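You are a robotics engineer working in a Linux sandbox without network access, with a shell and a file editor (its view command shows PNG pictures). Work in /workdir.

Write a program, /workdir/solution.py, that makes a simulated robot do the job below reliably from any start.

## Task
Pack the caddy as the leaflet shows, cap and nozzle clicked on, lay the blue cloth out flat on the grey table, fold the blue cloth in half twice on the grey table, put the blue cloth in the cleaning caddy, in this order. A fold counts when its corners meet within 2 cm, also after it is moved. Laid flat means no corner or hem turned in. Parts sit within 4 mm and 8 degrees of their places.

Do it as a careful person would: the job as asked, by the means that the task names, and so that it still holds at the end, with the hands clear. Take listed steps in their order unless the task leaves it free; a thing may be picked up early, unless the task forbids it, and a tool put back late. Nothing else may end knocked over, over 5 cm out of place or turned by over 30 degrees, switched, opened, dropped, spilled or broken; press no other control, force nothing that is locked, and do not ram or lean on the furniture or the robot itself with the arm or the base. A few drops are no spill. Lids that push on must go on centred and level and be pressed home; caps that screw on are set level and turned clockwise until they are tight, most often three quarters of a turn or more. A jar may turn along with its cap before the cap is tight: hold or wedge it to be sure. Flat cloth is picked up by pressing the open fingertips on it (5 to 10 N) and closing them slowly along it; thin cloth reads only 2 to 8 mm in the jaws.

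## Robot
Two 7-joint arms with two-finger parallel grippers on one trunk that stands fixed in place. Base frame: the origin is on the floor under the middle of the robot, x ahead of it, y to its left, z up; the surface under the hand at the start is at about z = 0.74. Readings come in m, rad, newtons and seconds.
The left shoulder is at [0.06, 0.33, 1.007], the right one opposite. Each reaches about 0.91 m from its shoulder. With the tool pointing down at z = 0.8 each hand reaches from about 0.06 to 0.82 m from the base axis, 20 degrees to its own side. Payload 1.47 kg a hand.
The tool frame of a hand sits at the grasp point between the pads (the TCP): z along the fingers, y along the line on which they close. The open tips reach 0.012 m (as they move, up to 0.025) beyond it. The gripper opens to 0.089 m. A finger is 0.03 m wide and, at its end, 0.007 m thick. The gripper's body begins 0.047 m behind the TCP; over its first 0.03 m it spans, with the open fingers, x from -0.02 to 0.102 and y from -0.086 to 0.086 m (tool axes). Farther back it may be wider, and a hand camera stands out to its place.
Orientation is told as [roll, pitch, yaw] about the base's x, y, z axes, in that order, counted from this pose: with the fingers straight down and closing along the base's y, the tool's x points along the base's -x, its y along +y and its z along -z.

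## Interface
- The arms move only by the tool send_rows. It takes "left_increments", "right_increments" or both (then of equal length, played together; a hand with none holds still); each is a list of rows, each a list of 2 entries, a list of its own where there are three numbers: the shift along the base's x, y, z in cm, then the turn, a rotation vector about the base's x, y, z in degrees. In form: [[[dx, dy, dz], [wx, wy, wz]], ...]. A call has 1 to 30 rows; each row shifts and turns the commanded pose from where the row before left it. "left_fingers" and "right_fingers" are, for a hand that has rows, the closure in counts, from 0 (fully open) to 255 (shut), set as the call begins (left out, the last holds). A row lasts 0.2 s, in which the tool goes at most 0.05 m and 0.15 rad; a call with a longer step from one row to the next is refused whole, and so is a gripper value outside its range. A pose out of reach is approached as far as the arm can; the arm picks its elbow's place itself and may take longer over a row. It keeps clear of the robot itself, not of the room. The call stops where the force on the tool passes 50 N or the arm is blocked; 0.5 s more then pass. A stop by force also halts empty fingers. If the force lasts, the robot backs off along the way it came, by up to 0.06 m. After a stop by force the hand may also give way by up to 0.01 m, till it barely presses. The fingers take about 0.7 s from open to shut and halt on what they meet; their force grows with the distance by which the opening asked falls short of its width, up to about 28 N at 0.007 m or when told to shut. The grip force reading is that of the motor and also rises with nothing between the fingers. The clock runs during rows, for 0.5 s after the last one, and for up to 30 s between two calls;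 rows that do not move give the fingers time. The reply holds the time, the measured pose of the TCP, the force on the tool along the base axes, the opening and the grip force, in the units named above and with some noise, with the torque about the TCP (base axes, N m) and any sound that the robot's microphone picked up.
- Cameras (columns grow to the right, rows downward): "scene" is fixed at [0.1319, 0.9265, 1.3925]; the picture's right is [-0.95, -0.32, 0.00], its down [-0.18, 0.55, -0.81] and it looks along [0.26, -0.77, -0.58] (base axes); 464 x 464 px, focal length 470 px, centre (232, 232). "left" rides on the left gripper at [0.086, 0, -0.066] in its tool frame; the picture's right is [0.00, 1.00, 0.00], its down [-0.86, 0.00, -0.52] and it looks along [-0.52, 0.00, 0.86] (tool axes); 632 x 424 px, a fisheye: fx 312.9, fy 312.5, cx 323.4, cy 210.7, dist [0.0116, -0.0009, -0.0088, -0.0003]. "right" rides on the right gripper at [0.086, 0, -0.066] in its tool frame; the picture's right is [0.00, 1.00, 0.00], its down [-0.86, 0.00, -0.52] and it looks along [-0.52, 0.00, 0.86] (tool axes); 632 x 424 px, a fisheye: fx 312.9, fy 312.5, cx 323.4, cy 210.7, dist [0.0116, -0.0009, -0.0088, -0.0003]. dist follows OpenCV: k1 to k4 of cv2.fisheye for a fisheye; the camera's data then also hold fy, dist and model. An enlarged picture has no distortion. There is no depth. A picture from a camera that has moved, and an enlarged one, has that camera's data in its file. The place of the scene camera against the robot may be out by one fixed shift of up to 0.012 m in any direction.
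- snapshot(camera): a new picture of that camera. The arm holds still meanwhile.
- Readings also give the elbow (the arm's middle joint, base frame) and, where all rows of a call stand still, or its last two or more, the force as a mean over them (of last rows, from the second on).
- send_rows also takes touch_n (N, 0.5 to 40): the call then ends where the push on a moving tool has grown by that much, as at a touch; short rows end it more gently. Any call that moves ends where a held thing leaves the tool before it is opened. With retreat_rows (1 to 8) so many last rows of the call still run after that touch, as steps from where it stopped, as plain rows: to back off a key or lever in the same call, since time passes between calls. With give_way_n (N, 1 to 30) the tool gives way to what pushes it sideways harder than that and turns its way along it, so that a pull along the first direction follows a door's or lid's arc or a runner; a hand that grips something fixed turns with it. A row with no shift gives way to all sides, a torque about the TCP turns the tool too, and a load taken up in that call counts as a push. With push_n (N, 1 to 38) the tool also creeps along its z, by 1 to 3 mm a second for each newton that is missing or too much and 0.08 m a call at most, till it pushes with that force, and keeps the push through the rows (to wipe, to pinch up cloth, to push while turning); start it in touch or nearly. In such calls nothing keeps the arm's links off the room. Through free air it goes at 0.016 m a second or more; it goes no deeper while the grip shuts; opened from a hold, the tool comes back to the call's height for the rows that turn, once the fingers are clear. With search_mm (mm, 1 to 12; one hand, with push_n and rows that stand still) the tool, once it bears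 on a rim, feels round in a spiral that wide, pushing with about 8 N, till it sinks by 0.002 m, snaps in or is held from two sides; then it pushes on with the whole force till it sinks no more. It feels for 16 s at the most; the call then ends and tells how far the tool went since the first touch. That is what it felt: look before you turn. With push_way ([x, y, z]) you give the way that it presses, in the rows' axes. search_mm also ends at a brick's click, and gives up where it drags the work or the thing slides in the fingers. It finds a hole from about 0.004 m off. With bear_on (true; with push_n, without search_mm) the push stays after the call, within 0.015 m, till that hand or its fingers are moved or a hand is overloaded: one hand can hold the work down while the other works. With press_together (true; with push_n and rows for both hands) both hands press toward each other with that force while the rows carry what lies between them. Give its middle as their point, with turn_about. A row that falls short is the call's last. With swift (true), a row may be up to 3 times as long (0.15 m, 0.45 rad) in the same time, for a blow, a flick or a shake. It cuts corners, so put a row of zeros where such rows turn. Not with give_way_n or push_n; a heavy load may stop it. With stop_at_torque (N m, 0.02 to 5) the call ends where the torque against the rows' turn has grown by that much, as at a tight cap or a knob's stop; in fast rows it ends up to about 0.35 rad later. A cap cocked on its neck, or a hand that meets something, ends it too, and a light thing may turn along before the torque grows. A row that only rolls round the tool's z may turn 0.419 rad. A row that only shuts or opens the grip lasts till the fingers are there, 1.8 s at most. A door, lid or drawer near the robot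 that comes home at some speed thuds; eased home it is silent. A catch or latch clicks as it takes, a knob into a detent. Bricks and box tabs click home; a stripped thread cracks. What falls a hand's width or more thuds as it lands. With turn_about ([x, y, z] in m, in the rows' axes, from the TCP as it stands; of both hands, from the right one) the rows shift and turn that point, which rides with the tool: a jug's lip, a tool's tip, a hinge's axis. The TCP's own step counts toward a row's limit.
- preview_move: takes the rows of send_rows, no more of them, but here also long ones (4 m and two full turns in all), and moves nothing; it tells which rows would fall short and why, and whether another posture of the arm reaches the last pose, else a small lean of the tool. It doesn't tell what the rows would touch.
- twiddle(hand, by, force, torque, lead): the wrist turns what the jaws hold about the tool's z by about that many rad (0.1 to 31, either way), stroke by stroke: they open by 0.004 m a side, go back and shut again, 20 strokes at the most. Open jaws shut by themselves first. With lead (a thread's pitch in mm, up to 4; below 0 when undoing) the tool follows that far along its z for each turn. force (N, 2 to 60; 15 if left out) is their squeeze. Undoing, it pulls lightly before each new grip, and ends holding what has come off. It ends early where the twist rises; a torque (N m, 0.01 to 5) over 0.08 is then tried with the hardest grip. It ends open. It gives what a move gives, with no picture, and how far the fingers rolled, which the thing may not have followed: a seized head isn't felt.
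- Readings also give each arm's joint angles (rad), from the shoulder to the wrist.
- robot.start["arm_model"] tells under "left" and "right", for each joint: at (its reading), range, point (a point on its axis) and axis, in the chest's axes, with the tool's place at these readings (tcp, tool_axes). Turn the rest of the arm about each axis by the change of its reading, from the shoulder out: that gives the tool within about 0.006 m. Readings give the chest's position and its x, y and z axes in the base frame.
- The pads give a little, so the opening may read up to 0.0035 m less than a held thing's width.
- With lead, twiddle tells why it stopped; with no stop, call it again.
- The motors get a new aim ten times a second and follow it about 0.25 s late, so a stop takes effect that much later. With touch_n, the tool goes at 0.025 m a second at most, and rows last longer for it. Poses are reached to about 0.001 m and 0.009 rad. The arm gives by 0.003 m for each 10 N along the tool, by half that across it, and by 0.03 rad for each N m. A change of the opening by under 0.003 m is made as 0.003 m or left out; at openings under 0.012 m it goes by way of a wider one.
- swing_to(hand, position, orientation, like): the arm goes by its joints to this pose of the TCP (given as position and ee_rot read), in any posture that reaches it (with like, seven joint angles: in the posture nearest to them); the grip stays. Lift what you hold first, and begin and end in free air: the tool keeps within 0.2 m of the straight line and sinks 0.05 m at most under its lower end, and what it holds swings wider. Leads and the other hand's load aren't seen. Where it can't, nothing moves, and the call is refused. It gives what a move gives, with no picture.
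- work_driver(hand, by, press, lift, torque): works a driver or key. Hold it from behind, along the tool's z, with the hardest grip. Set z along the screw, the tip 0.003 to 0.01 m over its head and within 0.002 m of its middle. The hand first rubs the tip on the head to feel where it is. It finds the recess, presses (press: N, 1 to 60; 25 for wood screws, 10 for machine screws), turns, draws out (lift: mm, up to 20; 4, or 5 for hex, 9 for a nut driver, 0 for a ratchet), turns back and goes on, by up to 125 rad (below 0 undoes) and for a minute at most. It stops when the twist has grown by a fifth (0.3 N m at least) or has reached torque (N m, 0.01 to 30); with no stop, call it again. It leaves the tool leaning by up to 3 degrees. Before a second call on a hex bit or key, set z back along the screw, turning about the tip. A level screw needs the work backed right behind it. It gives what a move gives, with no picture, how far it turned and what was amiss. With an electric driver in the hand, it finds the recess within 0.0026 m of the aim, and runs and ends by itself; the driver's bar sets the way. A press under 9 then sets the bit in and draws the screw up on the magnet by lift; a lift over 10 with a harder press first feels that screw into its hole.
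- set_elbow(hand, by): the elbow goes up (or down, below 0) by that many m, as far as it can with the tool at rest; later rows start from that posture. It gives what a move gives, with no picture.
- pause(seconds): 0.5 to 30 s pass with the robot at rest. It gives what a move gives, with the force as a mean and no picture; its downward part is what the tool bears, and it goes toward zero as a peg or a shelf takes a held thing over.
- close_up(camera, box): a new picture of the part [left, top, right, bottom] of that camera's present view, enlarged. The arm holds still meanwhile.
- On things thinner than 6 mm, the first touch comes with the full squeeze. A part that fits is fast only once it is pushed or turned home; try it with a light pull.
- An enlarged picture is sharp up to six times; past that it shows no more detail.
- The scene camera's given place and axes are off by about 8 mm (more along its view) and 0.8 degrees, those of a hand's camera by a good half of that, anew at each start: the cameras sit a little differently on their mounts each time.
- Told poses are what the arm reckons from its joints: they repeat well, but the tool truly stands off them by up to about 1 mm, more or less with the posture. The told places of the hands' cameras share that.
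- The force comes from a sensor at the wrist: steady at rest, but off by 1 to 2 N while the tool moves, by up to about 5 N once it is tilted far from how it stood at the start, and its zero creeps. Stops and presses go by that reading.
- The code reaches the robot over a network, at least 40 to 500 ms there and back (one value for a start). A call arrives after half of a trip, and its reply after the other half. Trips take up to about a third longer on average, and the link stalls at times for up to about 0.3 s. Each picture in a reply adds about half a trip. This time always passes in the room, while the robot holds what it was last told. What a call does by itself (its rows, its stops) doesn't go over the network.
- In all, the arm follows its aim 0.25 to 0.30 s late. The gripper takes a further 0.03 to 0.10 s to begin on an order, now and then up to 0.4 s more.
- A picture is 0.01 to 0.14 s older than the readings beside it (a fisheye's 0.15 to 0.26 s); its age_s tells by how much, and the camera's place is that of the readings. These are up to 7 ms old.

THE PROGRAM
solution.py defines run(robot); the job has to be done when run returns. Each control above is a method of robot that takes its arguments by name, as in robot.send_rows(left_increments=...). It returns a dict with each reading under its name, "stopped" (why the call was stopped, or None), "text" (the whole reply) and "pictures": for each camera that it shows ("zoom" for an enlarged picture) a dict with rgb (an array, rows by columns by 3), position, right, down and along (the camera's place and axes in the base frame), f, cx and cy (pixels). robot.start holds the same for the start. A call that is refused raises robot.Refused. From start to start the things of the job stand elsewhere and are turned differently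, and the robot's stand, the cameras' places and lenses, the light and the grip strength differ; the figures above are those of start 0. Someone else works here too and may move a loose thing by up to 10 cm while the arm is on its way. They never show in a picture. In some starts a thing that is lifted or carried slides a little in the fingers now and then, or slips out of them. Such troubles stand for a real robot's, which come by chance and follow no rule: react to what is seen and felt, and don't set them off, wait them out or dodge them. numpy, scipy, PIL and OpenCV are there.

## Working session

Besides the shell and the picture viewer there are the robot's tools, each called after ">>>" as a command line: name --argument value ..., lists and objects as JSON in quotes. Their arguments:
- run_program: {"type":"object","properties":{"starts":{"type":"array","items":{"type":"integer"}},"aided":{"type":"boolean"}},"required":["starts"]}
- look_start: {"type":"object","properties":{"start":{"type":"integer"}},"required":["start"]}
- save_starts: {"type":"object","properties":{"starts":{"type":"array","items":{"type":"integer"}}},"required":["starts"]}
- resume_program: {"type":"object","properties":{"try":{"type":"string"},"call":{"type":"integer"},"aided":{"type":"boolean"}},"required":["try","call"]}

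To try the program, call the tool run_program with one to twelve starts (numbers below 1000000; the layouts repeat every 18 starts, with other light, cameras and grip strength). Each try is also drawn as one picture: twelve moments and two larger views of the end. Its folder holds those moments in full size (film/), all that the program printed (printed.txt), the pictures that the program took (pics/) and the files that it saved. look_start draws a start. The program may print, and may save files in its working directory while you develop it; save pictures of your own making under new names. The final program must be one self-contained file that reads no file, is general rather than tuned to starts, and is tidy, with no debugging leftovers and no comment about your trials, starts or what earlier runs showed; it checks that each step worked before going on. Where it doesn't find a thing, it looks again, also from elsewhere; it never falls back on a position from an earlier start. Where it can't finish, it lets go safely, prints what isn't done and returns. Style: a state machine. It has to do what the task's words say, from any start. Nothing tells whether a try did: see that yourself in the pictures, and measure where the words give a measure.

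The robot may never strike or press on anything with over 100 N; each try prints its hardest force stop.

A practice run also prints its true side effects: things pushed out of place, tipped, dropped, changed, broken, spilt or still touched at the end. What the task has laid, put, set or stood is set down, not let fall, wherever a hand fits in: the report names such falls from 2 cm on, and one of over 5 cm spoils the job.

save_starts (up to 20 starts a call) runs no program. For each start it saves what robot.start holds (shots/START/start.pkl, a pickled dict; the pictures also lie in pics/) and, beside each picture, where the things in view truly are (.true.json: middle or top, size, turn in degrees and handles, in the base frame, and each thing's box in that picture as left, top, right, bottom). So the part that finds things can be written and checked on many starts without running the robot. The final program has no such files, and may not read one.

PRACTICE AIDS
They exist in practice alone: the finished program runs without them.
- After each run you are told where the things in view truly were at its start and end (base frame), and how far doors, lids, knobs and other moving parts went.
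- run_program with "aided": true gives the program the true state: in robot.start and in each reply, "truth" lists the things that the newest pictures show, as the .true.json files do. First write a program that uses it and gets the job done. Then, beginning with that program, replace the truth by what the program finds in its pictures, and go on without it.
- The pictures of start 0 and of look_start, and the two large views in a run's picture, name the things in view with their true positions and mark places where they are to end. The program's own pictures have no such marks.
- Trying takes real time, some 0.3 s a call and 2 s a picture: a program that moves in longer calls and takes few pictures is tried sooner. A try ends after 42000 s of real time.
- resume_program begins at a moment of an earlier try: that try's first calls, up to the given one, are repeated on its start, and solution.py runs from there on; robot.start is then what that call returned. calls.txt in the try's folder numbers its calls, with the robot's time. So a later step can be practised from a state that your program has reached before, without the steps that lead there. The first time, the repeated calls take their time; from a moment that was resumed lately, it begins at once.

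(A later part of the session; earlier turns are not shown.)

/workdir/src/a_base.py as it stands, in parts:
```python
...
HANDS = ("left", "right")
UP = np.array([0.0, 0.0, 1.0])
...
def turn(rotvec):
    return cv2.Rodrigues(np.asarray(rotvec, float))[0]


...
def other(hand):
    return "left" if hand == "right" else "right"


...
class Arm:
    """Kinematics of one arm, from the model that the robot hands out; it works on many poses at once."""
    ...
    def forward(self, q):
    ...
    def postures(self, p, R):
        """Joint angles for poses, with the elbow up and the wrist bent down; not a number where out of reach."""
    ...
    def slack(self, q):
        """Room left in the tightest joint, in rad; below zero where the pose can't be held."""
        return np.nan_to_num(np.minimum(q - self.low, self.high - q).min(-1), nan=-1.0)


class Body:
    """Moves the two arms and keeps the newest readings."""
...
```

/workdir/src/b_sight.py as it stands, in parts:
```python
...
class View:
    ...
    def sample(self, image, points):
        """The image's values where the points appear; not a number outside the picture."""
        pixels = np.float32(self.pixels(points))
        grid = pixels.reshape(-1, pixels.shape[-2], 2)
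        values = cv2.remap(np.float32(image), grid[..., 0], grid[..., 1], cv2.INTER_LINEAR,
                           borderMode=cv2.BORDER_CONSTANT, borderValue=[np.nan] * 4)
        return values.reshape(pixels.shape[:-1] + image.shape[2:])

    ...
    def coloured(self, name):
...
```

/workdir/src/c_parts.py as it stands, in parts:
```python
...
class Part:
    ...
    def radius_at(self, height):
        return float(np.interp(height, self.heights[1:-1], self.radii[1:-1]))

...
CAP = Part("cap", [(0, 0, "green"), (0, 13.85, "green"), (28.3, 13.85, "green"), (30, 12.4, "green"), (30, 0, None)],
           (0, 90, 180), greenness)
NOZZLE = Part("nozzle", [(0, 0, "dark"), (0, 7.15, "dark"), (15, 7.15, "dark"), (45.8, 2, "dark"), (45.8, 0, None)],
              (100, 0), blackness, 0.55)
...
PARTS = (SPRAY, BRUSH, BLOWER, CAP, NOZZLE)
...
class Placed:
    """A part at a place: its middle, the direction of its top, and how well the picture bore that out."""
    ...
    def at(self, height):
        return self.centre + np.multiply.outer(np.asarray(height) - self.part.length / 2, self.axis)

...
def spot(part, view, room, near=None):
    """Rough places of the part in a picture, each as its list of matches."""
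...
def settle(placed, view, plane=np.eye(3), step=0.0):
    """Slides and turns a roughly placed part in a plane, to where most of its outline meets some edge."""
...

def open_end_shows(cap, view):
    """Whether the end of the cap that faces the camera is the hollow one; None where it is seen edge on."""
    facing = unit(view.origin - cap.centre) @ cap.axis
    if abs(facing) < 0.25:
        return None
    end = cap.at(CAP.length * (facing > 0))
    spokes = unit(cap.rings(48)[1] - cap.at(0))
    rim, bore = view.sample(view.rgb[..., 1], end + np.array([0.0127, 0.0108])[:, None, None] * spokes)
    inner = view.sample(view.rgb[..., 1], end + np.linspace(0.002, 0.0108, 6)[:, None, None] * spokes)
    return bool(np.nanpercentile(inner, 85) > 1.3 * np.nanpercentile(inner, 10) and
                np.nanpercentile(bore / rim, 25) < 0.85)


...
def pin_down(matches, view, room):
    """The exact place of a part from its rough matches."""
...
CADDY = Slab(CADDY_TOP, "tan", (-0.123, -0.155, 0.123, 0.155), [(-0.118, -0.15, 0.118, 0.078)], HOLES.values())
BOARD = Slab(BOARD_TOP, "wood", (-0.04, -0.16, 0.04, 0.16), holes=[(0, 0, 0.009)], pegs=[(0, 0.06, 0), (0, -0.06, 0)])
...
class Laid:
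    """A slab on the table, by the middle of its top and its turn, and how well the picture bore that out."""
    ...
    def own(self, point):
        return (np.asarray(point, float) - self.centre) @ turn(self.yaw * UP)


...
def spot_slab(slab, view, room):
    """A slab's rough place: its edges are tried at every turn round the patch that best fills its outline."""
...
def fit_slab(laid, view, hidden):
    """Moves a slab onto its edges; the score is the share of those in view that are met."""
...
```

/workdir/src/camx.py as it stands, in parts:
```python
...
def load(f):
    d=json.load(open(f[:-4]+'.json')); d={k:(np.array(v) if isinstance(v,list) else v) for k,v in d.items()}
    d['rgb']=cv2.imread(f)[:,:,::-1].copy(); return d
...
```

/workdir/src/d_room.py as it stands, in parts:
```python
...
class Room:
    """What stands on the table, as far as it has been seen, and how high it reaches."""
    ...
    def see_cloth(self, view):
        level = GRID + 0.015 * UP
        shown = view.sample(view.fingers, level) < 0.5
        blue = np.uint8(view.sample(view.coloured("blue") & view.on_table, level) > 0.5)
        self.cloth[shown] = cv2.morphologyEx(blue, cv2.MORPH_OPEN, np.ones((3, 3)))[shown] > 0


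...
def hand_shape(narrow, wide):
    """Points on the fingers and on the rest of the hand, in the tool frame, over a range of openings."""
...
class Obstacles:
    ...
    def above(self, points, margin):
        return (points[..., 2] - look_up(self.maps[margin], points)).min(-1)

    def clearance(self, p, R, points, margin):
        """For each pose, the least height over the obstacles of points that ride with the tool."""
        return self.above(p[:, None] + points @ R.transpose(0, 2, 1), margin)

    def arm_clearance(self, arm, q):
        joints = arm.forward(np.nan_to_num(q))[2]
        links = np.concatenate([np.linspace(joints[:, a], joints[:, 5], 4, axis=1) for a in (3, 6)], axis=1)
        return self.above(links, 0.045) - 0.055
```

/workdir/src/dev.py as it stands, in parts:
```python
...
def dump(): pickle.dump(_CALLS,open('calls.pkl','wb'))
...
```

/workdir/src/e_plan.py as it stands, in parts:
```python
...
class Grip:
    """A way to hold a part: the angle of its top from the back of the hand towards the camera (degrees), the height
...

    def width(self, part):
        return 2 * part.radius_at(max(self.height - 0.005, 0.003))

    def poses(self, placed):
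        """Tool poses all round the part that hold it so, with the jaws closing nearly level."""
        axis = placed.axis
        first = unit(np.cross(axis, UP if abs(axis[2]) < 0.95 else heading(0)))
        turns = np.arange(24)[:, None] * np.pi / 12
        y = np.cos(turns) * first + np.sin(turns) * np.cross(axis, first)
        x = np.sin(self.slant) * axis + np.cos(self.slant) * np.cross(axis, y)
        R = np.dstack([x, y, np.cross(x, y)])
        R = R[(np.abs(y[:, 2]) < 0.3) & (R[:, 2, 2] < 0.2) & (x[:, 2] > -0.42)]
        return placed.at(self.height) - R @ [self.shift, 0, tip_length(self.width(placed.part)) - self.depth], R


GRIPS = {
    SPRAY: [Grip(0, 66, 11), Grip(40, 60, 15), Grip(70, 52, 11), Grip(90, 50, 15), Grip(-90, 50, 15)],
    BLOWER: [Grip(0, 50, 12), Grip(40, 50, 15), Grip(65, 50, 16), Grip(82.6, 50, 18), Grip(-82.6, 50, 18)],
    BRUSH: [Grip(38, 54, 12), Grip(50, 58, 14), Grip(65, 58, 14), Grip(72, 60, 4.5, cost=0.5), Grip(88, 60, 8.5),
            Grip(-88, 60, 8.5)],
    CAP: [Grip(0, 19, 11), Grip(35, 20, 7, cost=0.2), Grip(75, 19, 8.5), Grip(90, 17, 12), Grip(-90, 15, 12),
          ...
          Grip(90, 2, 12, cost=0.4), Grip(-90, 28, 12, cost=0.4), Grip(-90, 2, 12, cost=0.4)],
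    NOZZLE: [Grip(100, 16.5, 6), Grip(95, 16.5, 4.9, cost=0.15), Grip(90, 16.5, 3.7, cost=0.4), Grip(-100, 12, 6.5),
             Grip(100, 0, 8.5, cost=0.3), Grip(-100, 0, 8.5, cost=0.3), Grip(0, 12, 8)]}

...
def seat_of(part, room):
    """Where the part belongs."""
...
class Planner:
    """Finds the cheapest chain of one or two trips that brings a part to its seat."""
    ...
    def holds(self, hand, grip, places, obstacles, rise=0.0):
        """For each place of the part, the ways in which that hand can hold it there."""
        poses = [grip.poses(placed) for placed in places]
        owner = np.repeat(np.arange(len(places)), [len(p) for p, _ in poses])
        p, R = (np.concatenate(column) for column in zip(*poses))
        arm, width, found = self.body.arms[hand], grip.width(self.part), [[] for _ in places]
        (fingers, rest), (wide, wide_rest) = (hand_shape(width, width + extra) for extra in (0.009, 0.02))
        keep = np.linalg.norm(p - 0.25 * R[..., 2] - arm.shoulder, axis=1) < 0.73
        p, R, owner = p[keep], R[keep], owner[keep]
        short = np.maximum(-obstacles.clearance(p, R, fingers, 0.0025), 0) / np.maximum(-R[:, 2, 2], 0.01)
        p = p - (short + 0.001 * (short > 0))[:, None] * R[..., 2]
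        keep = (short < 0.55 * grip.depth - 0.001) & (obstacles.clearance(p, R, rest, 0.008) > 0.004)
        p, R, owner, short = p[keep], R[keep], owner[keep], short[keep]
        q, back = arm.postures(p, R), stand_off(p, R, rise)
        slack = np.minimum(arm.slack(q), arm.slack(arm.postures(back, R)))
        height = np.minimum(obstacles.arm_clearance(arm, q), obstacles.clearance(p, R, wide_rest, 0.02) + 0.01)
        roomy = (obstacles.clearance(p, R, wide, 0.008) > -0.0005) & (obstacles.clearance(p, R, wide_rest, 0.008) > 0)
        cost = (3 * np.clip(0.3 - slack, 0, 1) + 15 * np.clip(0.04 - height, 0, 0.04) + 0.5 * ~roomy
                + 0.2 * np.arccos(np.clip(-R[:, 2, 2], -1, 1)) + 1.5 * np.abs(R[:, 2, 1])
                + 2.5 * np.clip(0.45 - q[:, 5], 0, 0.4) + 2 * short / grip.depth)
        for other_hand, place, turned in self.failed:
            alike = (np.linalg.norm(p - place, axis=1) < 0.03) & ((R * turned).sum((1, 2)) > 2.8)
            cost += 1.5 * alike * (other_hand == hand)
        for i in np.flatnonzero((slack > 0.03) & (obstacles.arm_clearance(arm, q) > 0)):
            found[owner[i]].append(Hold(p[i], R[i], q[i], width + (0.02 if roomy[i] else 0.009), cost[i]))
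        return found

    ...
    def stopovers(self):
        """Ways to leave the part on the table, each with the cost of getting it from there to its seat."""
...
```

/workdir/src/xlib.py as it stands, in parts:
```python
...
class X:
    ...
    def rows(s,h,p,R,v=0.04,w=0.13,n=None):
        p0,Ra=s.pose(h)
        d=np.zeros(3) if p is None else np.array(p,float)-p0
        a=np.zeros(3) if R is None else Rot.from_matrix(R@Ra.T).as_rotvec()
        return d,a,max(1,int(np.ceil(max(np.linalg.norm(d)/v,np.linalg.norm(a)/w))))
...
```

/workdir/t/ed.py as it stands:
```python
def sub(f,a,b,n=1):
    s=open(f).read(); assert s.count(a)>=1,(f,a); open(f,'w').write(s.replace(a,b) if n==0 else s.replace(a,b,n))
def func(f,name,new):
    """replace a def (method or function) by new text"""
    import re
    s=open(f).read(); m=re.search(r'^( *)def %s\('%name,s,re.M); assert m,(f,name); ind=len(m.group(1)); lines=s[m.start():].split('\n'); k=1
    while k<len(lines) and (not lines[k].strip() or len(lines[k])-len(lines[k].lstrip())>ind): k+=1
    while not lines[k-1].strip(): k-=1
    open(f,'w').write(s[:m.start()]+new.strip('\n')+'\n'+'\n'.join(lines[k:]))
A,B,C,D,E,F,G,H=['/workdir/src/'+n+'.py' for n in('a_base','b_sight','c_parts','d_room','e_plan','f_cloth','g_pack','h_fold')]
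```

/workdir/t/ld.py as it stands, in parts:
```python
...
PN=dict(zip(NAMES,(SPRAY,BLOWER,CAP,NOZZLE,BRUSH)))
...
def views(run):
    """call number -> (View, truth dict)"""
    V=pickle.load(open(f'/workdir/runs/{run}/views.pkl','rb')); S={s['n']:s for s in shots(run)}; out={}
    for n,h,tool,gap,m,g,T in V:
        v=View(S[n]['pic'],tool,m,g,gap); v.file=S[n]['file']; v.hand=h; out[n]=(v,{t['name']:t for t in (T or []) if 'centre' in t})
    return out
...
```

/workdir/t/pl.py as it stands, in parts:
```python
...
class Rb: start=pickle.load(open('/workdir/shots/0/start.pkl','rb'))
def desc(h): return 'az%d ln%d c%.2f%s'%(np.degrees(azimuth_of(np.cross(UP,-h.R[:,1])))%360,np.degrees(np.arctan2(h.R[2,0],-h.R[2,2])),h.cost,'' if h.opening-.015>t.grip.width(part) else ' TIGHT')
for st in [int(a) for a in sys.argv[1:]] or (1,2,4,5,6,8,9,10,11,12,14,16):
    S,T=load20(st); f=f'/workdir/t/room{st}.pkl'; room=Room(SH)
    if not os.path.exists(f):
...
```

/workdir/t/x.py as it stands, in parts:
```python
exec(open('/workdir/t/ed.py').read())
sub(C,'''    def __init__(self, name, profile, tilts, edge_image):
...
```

View /workdir/v/a.png

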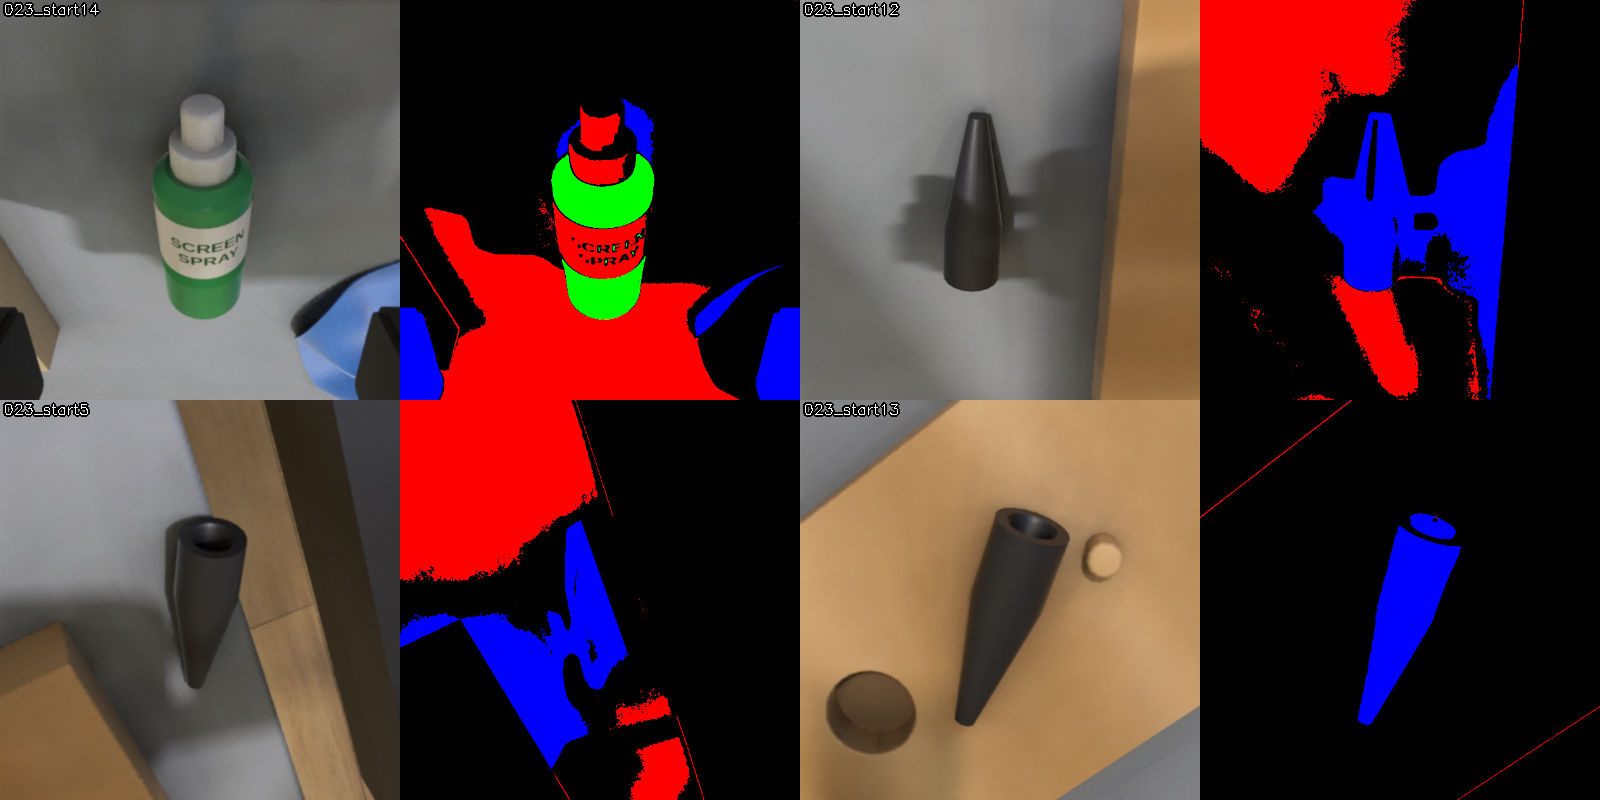

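```bash
cd /workdir; cat > t/e1.py <<'E'
exec(open('/workdir/t/ed.py').read())
sub(C,'''def open_end_shows(cap, view):''','''def by_edges(expected, view):
    """Rough matches close to where the part is expected, found by its edges where light or shadow hides its colours."""
    axes = [expected.axis] + [expected.axis * [-1, -1, 1]] * (abs(expected.axis[2]) < 0.5)
    matches = [settle(replace(expected, axis=axis, score=0.45), view, step=0.0015) for axis in axes]
    part = expected.part
    heights = np.linspace(0.1, 0.9, 17) * part.length
    colours = [part.colours[i - 1] for i in np.searchsorted(part.heights, heights)]
    masks = {colour: view.coloured(colour) for colour in set(colours) - {None, "white"}}
    return [placed for placed in matches if np.mean([view.sample(masks[colour], placed.at([height]))[0] > 0.5
                                                     for height, colour in zip(heights, colours) if colour in masks]) > 0.3]


def open_end_shows(cap, view):''')
func(E,'width','''
    def width(self, part):
        """The part's greatest width between the pads."""
        beyond = np.linspace(0, part.length, 50) - self.height
        behind = self.depth + beyond * np.cos(self.slant)
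        between = (np.abs(self.shift + beyond * np.sin(self.slant)) < 0.015) & (behind > 0) & (behind < 0.038)
        return 2 * max(part.radius_at(self.height + by) for by in beyond[between])
''')
sub(E,"(x[:, 2] > -0.42)]","(x[:, 2] > -0.8)]")
sub(E,'''    NOZZLE: [Grip(100, 16.5, 6), Grip(95, 16.5, 4.9, cost=0.15), Grip(90, 16.5, 3.7, cost=0.4), Grip(-100, 12, 6.5),
             Grip(100, 0, 8.5, cost=0.3), Grip(-100, 0, 8.5, cost=0.3), Grip(0, 12, 8)]}''',
'''    NOZZLE: [Grip(-45, 13, 4.6, -10.4), Grip(100, 12, 6.5), Grip(-100, 12, 6.5), Grip(0, 12, 8),
             Grip(100, 0, 8.5, cost=0.3), Grip(-100, 0, 8.5, cost=0.3), Grip(-70, 9, 7.2, -12.4, 0.3),
             Grip(100, 32, 3.2, cost=0.6), Grip(-100, 32, 3.2, cost=0.6)]}''')
func(D,'arm_clearance','''
    def arm_clearance(self, arm, q):
        """The least height over the obstacles of the forearm and of the wrist with its motors."""
        _, _, joints, axes = arm.forward(np.nan_to_num(q))
        wrist, across = joints[:, 5], 0.08 * axes[:, 5]
        ends = (joints[:, 3], wrist), (joints[:, 6] - 0.06 * axes[:, 6], wrist), (wrist - across, wrist + across)
        return self.above(np.concatenate([np.linspace(*pair, 4, axis=1) for pair in ends], axis=1), 0.045) - 0.065
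''')
sub(E,'''        keep = np.linalg.norm(p - 0.25 * R[..., 2] - arm.shoulder, axis=1) < 0.73
''','''        wrists, opposite = p - 0.25 * R[..., 2], self.body.arms[other(hand)].shoulder
        keep = ((np.linalg.norm(wrists - arm.shoulder, axis=1) < 0.73) & (np.hypot(*(wrists - opposite).T[:2]) > 0.25)
                & ((wrists[:, 0] > 0.17) | (np.abs(wrists[:, 1]) > 0.5)))
''')
sub(E,"cost += 1.5 * alike","cost += 2.5 * alike")
E
python3 t/e1.py; python3 - <<'E'
import json,pickle,numpy as np,glob
print(glob.glob('/workdir/shots/0/*')+glob.glob('/workdir/shots/0/pics/*'))
S=pickle.load(open('/workdir/shots/0/start.pkl','rb')); print(S['arm_model']['left']['range'])
for st in (1,2,5,12):
    L,_,P=pickle.load(open(f'/workdir/t/room{st}.pkl','rb')); T=pickle.load(open(f'/workdir/runs/020_start{st}/T.pkl','rb'))
    for n,(c,a) in P.items(): print(st,n,T[n]['yaw'],T[n]['tilt'],round(np.degrees(np.arctan2(a[1],a[0]))),round(np.degrees(np.arccos(a[2]))))
E
cat t/lay.py | head -40
```

```text
['/workdir/shots/0/start.pkl', '/workdir/shots/0/pics', '/workdir/shots/0/pics/000_scene.png', '/workdir/shots/0/pics/000_left.json', '/workdir/shots/0/pics/000_left.png', '/workdir/shots/0/pics/000_scene.json', '/workdir/shots/0/pics/000_scene.true.json', '/workdir/shots/0/pics/000_right.true.json', '/workdir/shots/0/pics/000_right.png', '/workdir/shots/0/pics/000_left.true.json', '/workdir/shots/0/pics/000_right.json']
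[[-3.05433, 3.05433], [-2.02458, 2.05949], [-3.05433, 3.05433], [-0.05236, 3.15905], [-3.05433, 3.05433], [-1.65806, 3.10669], [-3.05433, 3.05433]]
1 screen spray 4.0 90 94 90
1 air blower 128.0 0 -25 0
1 spray cap -163.0 0 35 0
1 blower nozzle 98.0 100 -24 100
1 keyboard brush -87.0 0 178 0
2 screen spray -51.0 0 -120 0
2 air blower -172.0 83 96 83
2 spray cap 109.0 180 -158 180
2 blower nozzle 75.0 100 74 100
2 keyboard brush -82.0 0 -104 0
5 screen spray -175.0 90 -85 90
5 air blower -2.0 83 95 83
5 spray cap 66.0 0 -48 0
5 blower nozzle -29.0 100 71 100
5 keyboard brush -86.0 0 -119 0
12 screen spray 169.0 90 79 90
12 air blower 20.0 83 -33 83
12 spray cap -69.0 0 -113 0
12 blower nozzle -140.0 100 162 100
12 keyboard brush -100.0 0 68 0
import json,glob,numpy as np
for s in range(18):
    T={}
    for f in glob.glob(f'shots/{s}/**/*.true.json',recursive=True):
        d=json.load(open(f)); d=d if isinstance(d,list) else d.get('things',d)
        for t in d:
            if isinstance(t,dict) and 'centre' in t: T[t['name']]=t
    line='%2d'%s
    for n in('screen spray','air blower','spray cap','blower nozzle','keyboard brush'):
        t=T.get(n)
        line+=' |%s '%n.split()[1][:3]+('%.2f %.2f %.3f t%d'%(*t['centre'],t['tilt']) if t else '?')
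    for n in T:
        if 'board' in n and 'brush' not in n or n=='cleaning caddy': line+=' |%s %.2f %.2f y%d'%(n[-5:],*T[n]['centre'][:2],T[n]['yaw'])
    print(line)
print(list(T)); print(T['blower nozzle']); print(T['cleaning caddy'])
```

```bash
cd /workdir; cat > t/mkroom.py <<'E'
exec(open('/workdir/t/ld.py').read())
SH=np.array([[.06,.33,1],[.06,-.33,1]])
for st,run in((0,'022_start0'),(3,'022_start3'),(7,'022_start7'),(13,'023_start13'),(15,'023_start15'),(17,'023_start17')):
    V=views(run); ns=sorted(V); room=Room(SH); (l,T),(r,T2)=V[ns[0]],V[ns[1]]; T={**T,**T2}
    for slab,v in((CADDY,r),(BOARD,l)): room.slabs[slab]=fit_slab(spot_slab(slab,v,room),v,v.fingers)
    for v in(l,r): room.see_cloth(v)
    P={}
    for n,part in PN.items():
        c=np.array(T[n]['centre']); cands=[]
        for k in ns[:40]:
            v,t=V[k]
            if n in t and np.linalg.norm(np.array(t[n]['centre'])-c)<.003 and (k==ns[0] or v.rgb.shape[0]==v.rgb.shape[1] and np.linalg.norm(v.tool[0]-c)<.12):
                cands+=[pin_down(m,v,room) for m in spot(part,v,room,near=c)[:1]]
        p=max(cands,key=lambda p:p.score-50*np.linalg.norm(p.centre-c)); P[n]=(p.centre,p.axis); print(st,n,np.round(1000*(p.centre-c)),round(np.degrees(p.tilt)),T[n]['tilt'])
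    pickle.dump(([(l.centre,l.yaw) for l in room.slabs.values()],room.cloth,P),open(f'/workdir/t/room{st}.pkl','wb'))
E
python3 t/mkroom.py | awk '{printf "%s; ", $0} NR%5==0{print ""}'
sed -i "s/S,T=load20(st); f=f'\/workdir\/t\/room{st}.pkl'/f=f'\/workdir\/t\/room{st}.pkl'/; s/or (1,2,4,5,6,8,9,10,11,12,14,16)/or range(18)/" t/pl.py
sed -i "s/def desc(h): return 'az%d ln%d c%.2f%s'%(/def desc(h): return 'j%.1f az%d ln%d c%.2f%s'%(h.q[3],/" t/pl.py
(python3 t/pl.py 0 1 2 3 4 5 6 7 8 > v/p1.txt &  python3 t/pl.py 9 10 11 12 13 14 15 16 17 > v/p2.txt; wait); cat v/p1.txt v/p2.txt | grep -E "layout|nozzle|NO PLAN" | paste -sd' ' | sed 's/layout/\n/g' | cut -c1-260
```

```text
0 screen spray [-0.  1.  0.] 90 90; 0 air blower [-0.  1.  0.] 0 0; 0 spray cap [-0.  0. -0.] 0 0; 0 blower nozzle [-1.  1. -0.] 100 100; 0 keyboard brush [0. 1. 0.] 0 0; 
3 screen spray [ 2. -1.  1.] 0 0; 3 air blower [ 1. -2.  1.] 0 0; 3 spray cap [ 2. -0. -0.] 0 0; 3 blower nozzle [ 2.  2. -0.] 100 100; 3 keyboard brush [1. 1. 0.] 0 0; 
7 screen spray [1. 1. 0.] 0 0; 7 air blower [ 1. -1.  0.] 0 0; 7 spray cap [-0.  1.  0.] 0 0; 7 blower nozzle [ 0.  0. -0.] 100 100; 7 keyboard brush [ 0. -0. -0.] 0 0; 
13 screen spray [ 1.  0. -1.] 90 90; 13 air blower [-1.  1.  0.] 0 0; 13 spray cap [ 1. -0.  0.] 0 0; 13 blower nozzle [ 1. -0. -0.] 100 100; 13 keyboard brush [1. 0. 0.] 0 0; 
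15 screen spray [2. 0. 1.] 0 0; 15 air blower [-0.  0.  0.] 0 0; 15 spray cap [ 0.  0. -0.] 90 90; 15 blower nozzle [-2.  2. -0.] 100 100; 15 keyboard brush [1. 1. 0.] 0 0; 
17 screen spray [0. 1. 0.] 90 90; 17 air blower [ 1.  1. -0.] 83 83; 17 spray cap [ 1. -0. -0.] 0 0; 17 blower nozzle [-38. -48.  17.] 0 100; 17 keyboard brush [ 0.  1. -0.] 0 0; 

 0   nozzle t99 || l g100 1.52: j2.6 az29 ln0 c0.00 > j2.5 az120 ln0 c0.00 @0.29,-0.01 || r g-45 0.86: j2.5 az300 ln55 c0.29 > j2.5 az255 ln-45 c0.16 1.1s 
 1   nozzle t100 || l g100 2.89: j2.9 az155 ln0 c1.01 TIGHT > j2.5 az120 ln0 c0.00 @0.30,-0.02 || r g-45 0.88: j2.5 az300 ln55 c0.29 > j2.5 az45 ln-45 c0.16 0.7s 
 2   nozzle t100 || l g-45 1.23: j2.5 az74 ln55 c0.56 > j1.0 az255 ln-45 c0.16 0.7s 
 3   nozzle t99 || r g100 1.59: j1.7 az281 ln0 c0.01 > j1.7 az300 ln0 c0.00 @0.58,-0.03 || r g-45 1.05: j1.4 az119 ln55 c0.29 > j2.4 az224 ln-45 c0.16 2.3s 
 4   nozzle t99 NO PLAN 0.5s 
 5   nozzle t100 NO PLAN 0.5s 
 6   nozzle t99 || r g-45 1.53: j0.9 az181 ln54 c0.70 > j1.6 az105 ln-45 c0.16 0.8s 
 7   nozzle t99 || l g100 1.55: j2.0 az194 ln0 c0.00 > j2.5 az120 ln0 c0.00 @0.30,0.00 || r g-45 0.85: j2.4 az300 ln55 c0.29 > j2.4 az270 ln-45 c0.16 1.1s 
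 8   nozzle t99 || l g-100 2.78: j3.1 az108 ln0 c0.80 > j1.5 az150 ln0 c0.00 @0.62,0.11 || r g-45 1.08: j1.1 az150 ln55 c0.29 > j1.6 az119 ln-45 c0.16 1.9s 
 9   nozzle t99 || l g100 1.62: j2.1 az105 ln0 c0.09 > j1.5 az89 ln0 c0.00 @0.62,0.06 || r g-45 0.92: j1.5 az270 ln55 c0.29 > j2.0 az224 ln-45 c0.16 0.9s 
 10   cap t179 NO PLAN 1.3s   nozzle t100 NO PLAN 0.5s 
 11   nozzle t99 || r g-100 1.52: j1.3 az35 ln0 c0.00 > j1.5 az300 ln0 c0.00 @0.50,0.13 || r g-45 0.89: j1.5 az300 ln55 c0.29 > j1.4 az105 ln-45 c0.16 1.2s 
 12   nozzle t100 NO PLAN 0.4s 
 13   nozzle t100 || l g-100 2.16: j2.8 az41 ln0 c0.00 > j2.2 az150 ln0 c0.00 @0.51,0.15 || r g-45 1.06: j1.3 az150 ln55 c0.29 > j2.5 az240 ln-45 c0.16 1.6s 
 14   nozzle t99 || l g-100 2.23: j2.1 az52 ln0 c0.09 > j2.2 az330 ln0 c0.00 @0.30,-0.08 || r g-45 0.89: j2.2 az330 ln55 c0.39 > j2.2 az209 ln-45 c0.16 0.7s 
 15   nozzle t99 || r g-45 1.99: j2.1 az229 ln54 c1.29 > j1.9 az59 ln-44 c0.16 0.8s 
 16   nozzle t99 || l g-100 2.23: j2.9 az31 ln0 c0.05 > j2.6 az0 ln0 c0.08 @0.30,0.07 || r g-45 0.82: j1.5 az0 ln55 c0.29 > j1.7 az209 ln-45 c0.16 0.7s 
 17   nozzle t0 || r g0 0.50: j1.3 az14 ln0 c0.00 > j2.9 az300 ln0 c0.14 0.3s
```

```bash
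cd /workdir; cat > t/pl2.py <<'E'
exec(open('/workdir/t/ld.py').read())
SH=np.array([[.06,.33,1],[.06,-.33,1]])
class Rb: start=pickle.load(open('/workdir/shots/0/start.pkl','rb'))
for st,part in ((4,NOZZLE),(5,NOZZLE),(10,CAP),(10,NOZZLE),(12,NOZZLE)):
    room=Room(SH); L,room.cloth,P=pickle.load(open(f'/workdir/t/room{st}.pkl','rb')); room.slabs={s:Laid(s,*l) for s,l in zip((CADDY,BOARD),L)}; room.parts={PN[n]:Placed(PN[n],*v) for n,v in P.items()}
    for q in PARTS[:PARTS.index(part)]: room.parts[q]=seat_of(q,room); room.packed.add(q)
    b=Body(Rb); pl=Planner(b,room,part); placed=room.parts[part]; bd=room.slabs[BOARD]
    print(st,part.name,placed.centre,placed.axis.round(2),'own',bd.own(placed.centre),(placed.axis@turn(bd.yaw*UP)).round(2),'stop',len(pl.stopovers()))
    for g in GRIPS[part]:
        p,R=g.poses(placed); w=g.width(part); f,rest=hand_shape(w,w+.009)
        if len(p): print('   g',round(np.degrees(g.slant)),g.height,'w%.1f'%(1000*w),'fing',np.round(1000*pl.obstacles.clearance(p,R,f,.0025))[:4],'rest',np.round(1000*pl.obstacles.clearance(p,R,rest,.008))[:4],*[(h[0],b.arms[h].slack(b.arms[h].postures(p,R)).round(2)[:3],pl.obstacles.arm_clearance(b.arms[h],b.arms[h].postures(p,R)).round(2)[:3],len(pl.holds(h,g,[placed],pl.obstacles)[0])) for h in HANDS])
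E
python3 t/pl2.py | sed 's/array//g' | cut -c1-230; cat v/p1.txt v/p2.txt | grep -E "layout|spray|blower|brush|cap" | sed -E 's/j[0-9.]+ az[0-9]+ //g; s/ [0-9.]+s$//' | paste -sd' ' | sed 's/layout/\n/g' | sed -E 's/ +/ /g; s/: ln[^|@]*(\|\||@|brush|blower|cap|$)/ \1/g' | cut -c1-220
```

```text
4 nozzle [0.4083 0.3537 0.7459] [ 0.98  0.04 -0.17] own [-0.0461 -0.0161 -0.0121] [ 0.11 -0.98 -0.17] stop 120
   g -45 0.013 w14.3 fing [-21. -17. -15.] rest [-9.  6.  8.] ('l', ([ 0.15, -0.08,  0.13]), ([-0.01, -0.  , -0.01]), 0) ('r', ([-1., -1., -1.]), ([0.31, 0.31, 0.31]), 0)
   g 100 0.012 w14.3 fing [-17. -15. -21.] rest [29. 31. 14.] ('l', ([0.44, 0.47, 0.49]), ([0.03, 0.03, 0.03]), 0) ('r', ([-1. ,  0.2, -1. ]), ([0.31, 0.16, 0.31]), 0)
   g -100 0.012 w14.3 fing [-21. -17. -15.] rest [14. 29. 31.] ('l', ([ 0.48, -0.06,  0.44]), ([0.03, 0.03, 0.03]), 0) ('r', ([-1. , -1. ,  0.2]), ([0.31, 0.31, 0.16]), 0)
   g 0 0.012 w14.3 fing [-35. -30. -28.] rest [-96. -87. -96.] ('l', ([-1., -1., -1.]), ([0.31, 0.31, 0.31]), 0) ('r', ([-1., -1., -1.]), ([0.31, 0.31, 0.31]), 0)
   g 100 0.0 w14.3 fing [-17. -15. -21.] rest [29. 31. 14.] ('l', ([0.4 , 0.43, 0.45]), ([0.03, 0.03, 0.02]), 0) ('r', ([-1.  ,  0.27, -1.  ]), ([0.31, 0.16, 0.31]), 0)
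   g -100 0.0 w14.3 fing [-21. -17. -15.] rest [14. 29. 31.] ('l', ([ 0.45, -0.06,  0.43]), ([0.02, 0.03, 0.03]), 0) ('r', ([-1.  , -1.  ,  0.27]), ([0.31, 0.31, 0.16]), 0)
   g -70 0.009 w14.3 fing [-22. -17. -15.] rest [ 5. 20. 22.] ('l', ([ 0.21, -0.07,  0.19]), ([0.02, 0.03, 0.02]), 0) ('r', ([-1., -1., -1.]), ([0.31, 0.31, 0.31]), 0)
   g 100 0.032 w13.7 fing [-17. -15. -22.] rest [29. 31. 14.] ('l', ([0.5 , 0.54, 0.55]), ([0.03, 0.03, 0.03]), 0) ('r', ([-1.  ,  0.06, -1.  ]), ([0.31, 0.16, 0.31]), 0)
   g -100 0.032 w13.7 fing [-22. -17. -15.] rest [14. 29. 31.] ('l', ([ 0.47, -0.06,  0.43]), ([0.03, 0.03, 0.03]), 0) ('r', ([-1.  , -1.  ,  0.06]), ([0.31, 0.31, 0.16]), 0)
5 nozzle [0.2047 0.3086 0.7459] [ 0.33  0.93 -0.17] own [ 0.0285 -0.1893 -0.012 ] [-0.9   0.4  -0.17] stop 114
   g -45 0.013 w14.3 fing [-3.  1. -4.] rest [ 9.  6. -9.] ('l', ([0.11, 0.04, 0.34]), ([-0.01, -0.  , -0.01]), 0) ('r', ([-1., -1., -1.]), ([0.31, 0.31, 0.31]), 0)
   g 100 0.012 w14.3 fing [ 1. -3. -3.] rest [  29.   14. -130.] ('l', ([-1.  ,  0.02, -1.  ]), ([0.31, 0.03, 0.31]), 0) ('r', ([0.71, 0.74, 0.64]), ([ 0.03,  0.04, -0.14]), 0)
   g -100 0.012 w14.3 fing [-3.  1. -3.] rest [-130.   29.   14.] ('l', ([-1.  , -1.  ,  0.02]), ([0.31, 0.31, 0.03]), 0) ('r', ([0.24, 0.03, 0.04]), ([-0.14,  0.03,  0.04]), 0)
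   g 0 0.012 w14.3 fing [-25. -30. -21.] rest [-96. -87. -96.] ('l', ([ 0.21, -0.05,  0.14]), ([-0.09, -0.09, -0.09]), 0) ('r', ([-1., -1., -1.]), ([0.31, 0.31, 0.31]), 0)
   g 100 0.0 w14.3 fing [ 1. -3. -3.] rest [  29.   22. -130.] ('l', ([-1.  ,  0.02, -1.  ]), ([0.31, 0.03, 0.31]), 0) ('r', ([0.78, 0.81, 0.71]), ([ 0.03,  0.04, -0.14]), 0)
   g -100 0.0 w14.3 fing [-3.  1. -3.] rest [-130.   29.   22.] ('l', ([-1.  , -1.  ,  0.02]), ([0.31, 0.31, 0.03]), 0) ('r', ([0.26, 0.03, 0.05]), ([-0.14,  0.03,  0.04]), 0)
   g -70 0.009 w14.3 fing [-4.  1. -4.] rest [-137.   20.    5.] ('l', ([-1.  ,  0.  ,  0.18]), ([0.31, 0.01, 0.02]), 0) ('r', ([-1., -1., -1.]), ([0.31, 0.31, 0.31]), 0)
   g 100 0.032 w13.7 fing [-17. -22. -12.] rest [  29.   14. -112.] ('l', ([-1.  ,  0.03, -1.  ]), ([0.31, 0.03, 0.31]), 0) ('r', ([0.58, 0.61, 0.5 ]), ([ 0.03,  0.04, -0.14]), 0)
   g -100 0.032 w13.7 fing [-12. -17. -22.] rest [-112.   29.   14.] ('l', ([-1.  , -1.  ,  0.03]), ([0.31, 0.31, 0.03]), 0) ('r', ([0.22, 0.03, 0.02]), ([-0.14,  0.03,  0.04]), 0)
10 cap [0.4687 0.4161 0.755 ] [-0.  0. -1.] own [-0.0923 -0.0832 -0.0029] [-0. -0. -1.] stop 130
   g -90 0.015 w27.7 fing [0. 0. 0. 0.] rest [-41. -27. -27. -27.] ('l', ([-1., -1., -1.]), ([0.31, 0.31, 0.31]), 0) ('r', ([-1., -1., -1.]), ([0.31, 0.31, 0.31]), 0)
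   g 160 0.012 w27.7 fing [3. 3. 3. 3.] rest [26. 26. 23. 23.] ('l', ([1.1 , 1.07, 1.02]), ([0.05, 0.03, 0.03]), 23) ('r', ([-1., -1., -1.]), ([0.31, 0.31, 0.31]), 0)
   g -110 0.014 w27.7 fing [2. 2. 2. 2.] rest [-5. -5. -5. 13.] ('l', ([-1., -1., -1.]), ([0.31, 0.31, 0.31]), 0) ('r', ([-1., -1., -1.]), ([0.31, 0.31, 0.31]), 0)
   g 180 0.013 w27.7 fing [4. 4. 4. 4.] rest [32. 32. 32. 32.] ('l', ([0.72, 0.72, 0.72]), ([0.04, 0.04, 0.04]), 23) ('r', ([-1., -1., -1.]), ([0.31, 0.31, 0.31]), 0)
   g -90 0.028 w27.7 fing [-13. -13. -13. -13.] rest [-54. -40. -40. -40.] ('l', ([-1., -1., -1.]), ([0.31, 0.31, 0.31]), 0) ('r', ([-1., -1., -1.]), ([0.31, 0.31, 0.31]), 0)
   g -90 0.002 w27.7 fing [13. 13. 13. 13.] rest [-28. -14. -14. -14.] ('l', ([-1., -1., -1.]), ([0.31, 0.31, 0.31]), 0) ('r', ([-1., -1., -1.]), ([0.31, 0.31, 0.31]), 0)
10 nozzle [0.5362 0.235  0.7459] [ 0.93 -0.31 -0.17] own [ 0.0587  0.0373 -0.012 ] [ 0.01  0.98 -0.17] stop 120
   g -45 0.013 w14.3 fing [-21. -17. -13.] rest [-9.  6.  9.] ('l', ([-1., -1., -1.]), ([0.31, 0.31, 0.31]), 0) ('r', ([-1., -1., -1.]), ([0.31, 0.31, 0.31]), 0)
   g 100 0.012 w14.3 fing [-17. -13. -21.] rest [29. 32. 14.] ('l', ([0.93, 0.93, 1.  ]), ([0.03, 0.03, 0.03]), 0) ('r', ([-1. ,  0.5, -1. ]), ([0.31, 0.11, 0.31]), 0)
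   g -100 0.012 w14.3 fing [-21. -17. -13.] rest [14. 29. 32.] ('l', ([0.42, 0.04, 0.22]), ([0.03, 0.03, 0.03]), 0) ('r', ([-1. , -1. ,  0.5]), ([0.31, 0.31, 0.11]), 0)
   g 0 0.012 w14.3 fing [-28. -30. -27.] rest [-211. -210. -205.] ('l', ([-1., -1., -1.]), ([0.31, 0.31, 0.31]), 0) ('r', ([-1., -1., -1.]), ([0.31, 0.31, 0.31]), 0)
   g 100 0.0 w14.3 fing [-17. -13. -21.] rest [29. 32. 14.] ('l', ([0.89, 0.89, 0.95]), ([0.03, 0.03, 0.03]), 0) ('r', ([-1.  ,  0.53, -1.  ]), ([0.31, 0.11, 0.31]), 0)
   g -100 0.0 w14.3 fing [-21. -17. -13.] rest [14. 29. 32.] ('l', ([0.43, 0.04, 0.23]), ([0.03, 0.03, 0.03]), 0) ('r', ([-1.  , -1.  ,  0.53]), ([0.31, 0.31, 0.11]), 0)
   g -70 0.009 w14.3 fing [-22. -17. -12.] rest [ 5. 20. 23.] ('l', ([ 0.21, -0.01,  0.06]), ([0.02, 0.03, 0.02]), 0) ('r', ([-1., -1., -1.]), ([0.31, 0.31, 0.31]), 0)
   g 100 0.032 w13.7 fing [-17. -12. -22.] rest [29. 32. 14.] ('l', ([1.01, 1.01, 1.07]), ([0.03, 0.03, 0.03]), 0) ('r', ([-1.  ,  0.44, -1.  ]), ([0.31, 0.11, 0.31]), 0)
   g -100 0.032 w13.7 fing [-22. -17. -12.] rest [14. 29. 32.] ('l', ([0.4 , 0.04, 0.21]), ([0.03, 0.03, 0.03]), 0) ('r', ([-1.  , -1.  ,  0.44]), ([0.31, 0.31, 0.11]), 0)
12 nozzle [0.4234 0.2657 0.7459] [-0.94  0.3  -0.17] own [-0.0529  0.0835 -0.0121] [ 0.14  0.98 -0.17] stop 117
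   g -45 0.013 w14.3 fing [-13. -17. -21.] rest [ 8.  6. -9.] ('l', ([-1., -1., -1.]), ([0.31, 0.31, 0.31]), 0) ('r', ([ 0.55,  0.34, -1.  ]), ([0.08, 0.08, 0.31]), 0)
   g 100 0.012 w14.3 fing [-17. -21. -15.] rest [20.  5. 32.] ('l', ([0.04, 0.59, 0.41]), ([0.03, 0.02, 0.03]), 0) ('r', ([ 0.25, -1.  ,  0.75]), ([0.15, 0.31, 0.15]), 0)
   g -100 0.012 w14.3 fing [-15. -17. -21.] rest [32. 20.  5.] ('l', ([0.6 , 0.58, 0.66]), ([0.03, 0.03, 0.02]), 0) ('r', ([ 0.75,  0.25, -1.  ]), ([0.15, 0.15, 0.31]), 0)
   g 0 0.012 w14.3 fing [-28. -30. -35.] rest [-249. -239. -255.] ('l', ([-1., -1., -1.]), ([0.31, 0.31, 0.31]), 0) ('r', ([-1., -1., -1.]), ([0.31, 0.31, 0.31]), 0)
   g 100 0.0 w14.3 fing [-17. -21. -13.] rest [20.  5. 32.] ('l', ([0.04, 0.57, 0.4 ]), ([0.03, 0.02, 0.03]), 0) ('r', ([ 0.22, -1.  ,  0.72]), ([0.15, 0.31, 0.14]), 0)
   g -100 0.0 w14.3 fing [-13. -17. -21.] rest [32. 20.  5.] ('l', ([0.64, 0.62, 0.7 ]), ([0.03, 0.03, 0.02]), 0) ('r', ([ 0.73,  0.22, -1.  ]), ([0.14, 0.15, 0.31]), 0)
   g -70 0.009 w14.3 fing [-14. -17. -22.] rest [22. 20.  5.] ('l', ([0.29, 0.25, 0.51]), ([0.02, 0.03, 0.02]), 0) ('r', ([ 0.8 ,  0.42, -1.  ]), ([0.13, 0.13, 0.31]), 0)
   g 100 0.032 w13.7 fing [-17. -22. -15.] rest [20.  5. 31.] ('l', ([0.05, 0.59, 0.43]), ([0.03, 0.02, 0.03]), 0) ('r', ([ 0.3 , -1.  ,  0.79]), ([0.14, 0.31, 0.16]), 0)
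   g -100 0.032 w13.7 fing [-15. -17. -22.] rest [31. 20.  5.] ('l', ([0.54, 0.51, 0.59]), ([0.03, 0.03, 0.02]), 0) ('r', ([ 0.79,  0.3 , -1.  ]), ([0.16, 0.14, 0.31]), 0)

 0 spray t90 || r g70 1.15 || l g38 0.67 || l g40 0.61 || r g0 0.42 
 1 spray t89 || l g90 1.63 @0.55,0.16 || r g70 1.00 || r g38 0.74 || l g0 1.06 @0.30,-0.07 || r g0 0.28 || r g0 0.60 
 2 spray t0 || r g40 0.67 || r g38 0.69 || l g65 1.47 || r g-110 2.23 @0.44,0.17 || r g75 0.83 
 3 spray t0 || r g0 0.49 || r g38 0.70 || r g40 0.82 || r g0 0.30 
 4 spray t0 || l g0 1.00 @0.28,-0.14 || r g0 0.22 || l g38 0.77 || l g65 1.26 || l g75 2.72 @0.30,0.23 || r g75 0.81 
 5 spray t89 || l g70 1.89 @0.64,-0.03 || l g40 0.49 || l g38 0.54 || l g65 1.38 || r g35 0.95 
 6 spray t0 || l g0 1.01 @0.50,0.10 || r g0 0.25 || r g38 0.69 || l g82 1.49 @0.52,0.16 || r g65 0.78 || l g75 1.58 @0.30,0.11 || r g75 0.77 
 7 spray t0 || l g40 0.67 || l g38 0.57 || l g40 0.62 || r g35 0.94 
 8 spray t0 || r g0 0.28 || r g38 0.61 || l g65 1.55 @0.60,-0.18 || r g0 0.41 || r g160 2.83 @0.65,-0.11 || r g75 0.96 
 9 spray t0 || r g0 0.40 || l g38 0.59 || l g65 1.23 || r g90 1.31 
 10 spray t89 || l g-90 2.32 @0.46,-0.22 || l g70 0.75 || l g50 0.74 || r g65 1.01 
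 11 spray t90 || l g70 0.92 || r g38 0.67 || l g-82 1.46 @0.50,0.13 || r g65 0.87 || l g90 2.27 @0.63,0.06 || l g75 0.65 
 12 spray t89 || l g90 2.06 @0.30,-0.11 || r g70 1.41 || l g38 0.54 || l g-82 1.90 @0.36,-0.13 || r g65 0.89 || l g0 1.07 @0.36,-0.13 || r g0 0.48 
 13 spray t89 || l g90 1.68 @0.39,0.14 || r g70 0.94 || l g38 0.69 || l g40 0.60 || r g35 0.91 
 14 spray t89 || l g90 2.80 @0.62,0.08 || r g70 1.11 || l g38 0.59 || l g0 0.22 || l g-90 1.96 @0.30,-0.08 || r g75 0.91 
 15 spray t0 || r g0 0.53 || r g38 0.65 || r g40 0.76 || l g75 0.91 
 16 spray t0 || r g40 0.76 || l g38 0.59 || l g65 2.04 @0.29,0.00 || r g0 0.24 || r g35 0.87 
 17 spray t89 || r g70 1.64 || l g72 2.49 || l g65 1.03 || r g35 0.89 
```

```bash
cd /workdir; cat > t/q7.py <<'E'
exec(open('/workdir/t/ld.py').read())
for run in sorted(glob.glob('/workdir/runs/02[23]_*')):
    st=int(run.split('start')[-1]); C=pickle.load(open(run+'/calls.pkl','rb')); S=pickle.load(open(f'/workdir/shots/{st}/start.pkl','rb')); rows=[]
    for c in C:
        r=c[3]
        if 'left_position' not in r: continue
        for h in HANDS:
            if h+'_increments' not in c[2]: continue
            a=Arm(S,h); q=np.array(r[h+'_joint angles']); tcp,tool,P,A=(x[0] for x in a.forward(q[None]))
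            lean='leant' in r['text']
            lo=min(P[5,2]-.08*abs(A[5,2]),P[6,2]-.06*abs(A[6,2])*(A[6,2]*np.sign(A[6]@tool[:,2])>0))
            if lo<.83 or lean: rows.append((not lean,lo,'%s #%d %s %s lo %.3f J6 %s a6 %s J7z %.3f tz %.2f a5z %.2f q6 %.2f %s'%(run[-11:],c[0],h[0],'LEAN' if lean else '',lo,P[5].round(2),A[5].round(2),P[6,2],tool[2,2],A[4,2],q[5],[l for l in r['text'].split('\n') if 'leant' in l][0][:150] if lean else '')))
    rows.sort(); seen=0
    for k,r in enumerate(rows):
        if k==0 or (r[0] and not seen): print(r[2]); seen+=r[0]
E
python3 t/q7.py | cut -c1-250
```

```text
/023_start1 #130 r LEAN lo 0.788 J6 [ 0.38 -0.73  0.85] a6 [ 0.86 -0.32  0.39] J7z 0.803 tz 0.25 a5z -0.88 q6 2.16 the right wrist leant on something, up to 18 N
/023_start1 #133 r  lo 0.789 J6 [ 0.38 -0.73  0.85] a6 [ 0.86 -0.32  0.4 ] J7z 0.804 tz 0.24 a5z -0.87 q6 2.16 
023_start10 #83 l  lo 0.816 J6 [0.5  0.64 0.91] a6 [-0.86  0.36 -0.35] J7z 0.816 tz -0.34 a5z 0.79 q6 1.76 
023_start12 #24 l  lo 0.821 J6 [ 0.37 -0.15  0.9 ] a6 [ 0.02  0.37 -0.93] J7z 0.851 tz -0.33 a5z 0.37 q6 0.43 
023_start15 #131 r  lo 0.829 J6 [ 0.36 -0.66  0.89] a6 [ 0.62 -0.68  0.39] J7z 0.835 tz 0.10 a5z -0.92 q6 1.77 
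023_start16 #55 l  lo 0.805 J6 [ 0.32 -0.07  0.86] a6 [ 0.59  0.48 -0.65] J7z 0.863 tz -0.43 a5z 0.69 q6 -0.54 
023_start17 #75 r LEAN lo 1.095 J6 [ 0.13 -0.56  1.17] a6 [-0.16 -0.33 -0.93] J7z 1.136 tz -0.36 a5z 0.31 q6 2.52 the right upper arm leant on something, up to 19 N
/023_start4 #155 l LEAN lo 0.793 J6 [ 0.51 -0.08  0.85] a6 [-0.52  0.36 -0.77] J7z 0.823 tz 0.16 a5z 0.63 q6 1.66 the left wrist leant on something, up to 17 N
/023_start4 #150 l  lo 0.823 J6 [ 0.46 -0.12  0.88] a6 [-0.53  0.43 -0.73] J7z 0.839 tz 0.10 a5z 0.68 q6 1.56 
/023_start8 #166 r  lo 0.805 J6 [ 0.35 -0.76  0.87] a6 [ 0.85 -0.31  0.42] J7z 0.815 tz 0.17 a5z -0.86 q6 2.07 
/023_start9 #116 l  lo 0.778 J6 [0.53 0.01 0.84] a6 [-0.62  0.24 -0.74] J7z 0.805 tz 0.17 a5z 0.51 q6 1.13 
```

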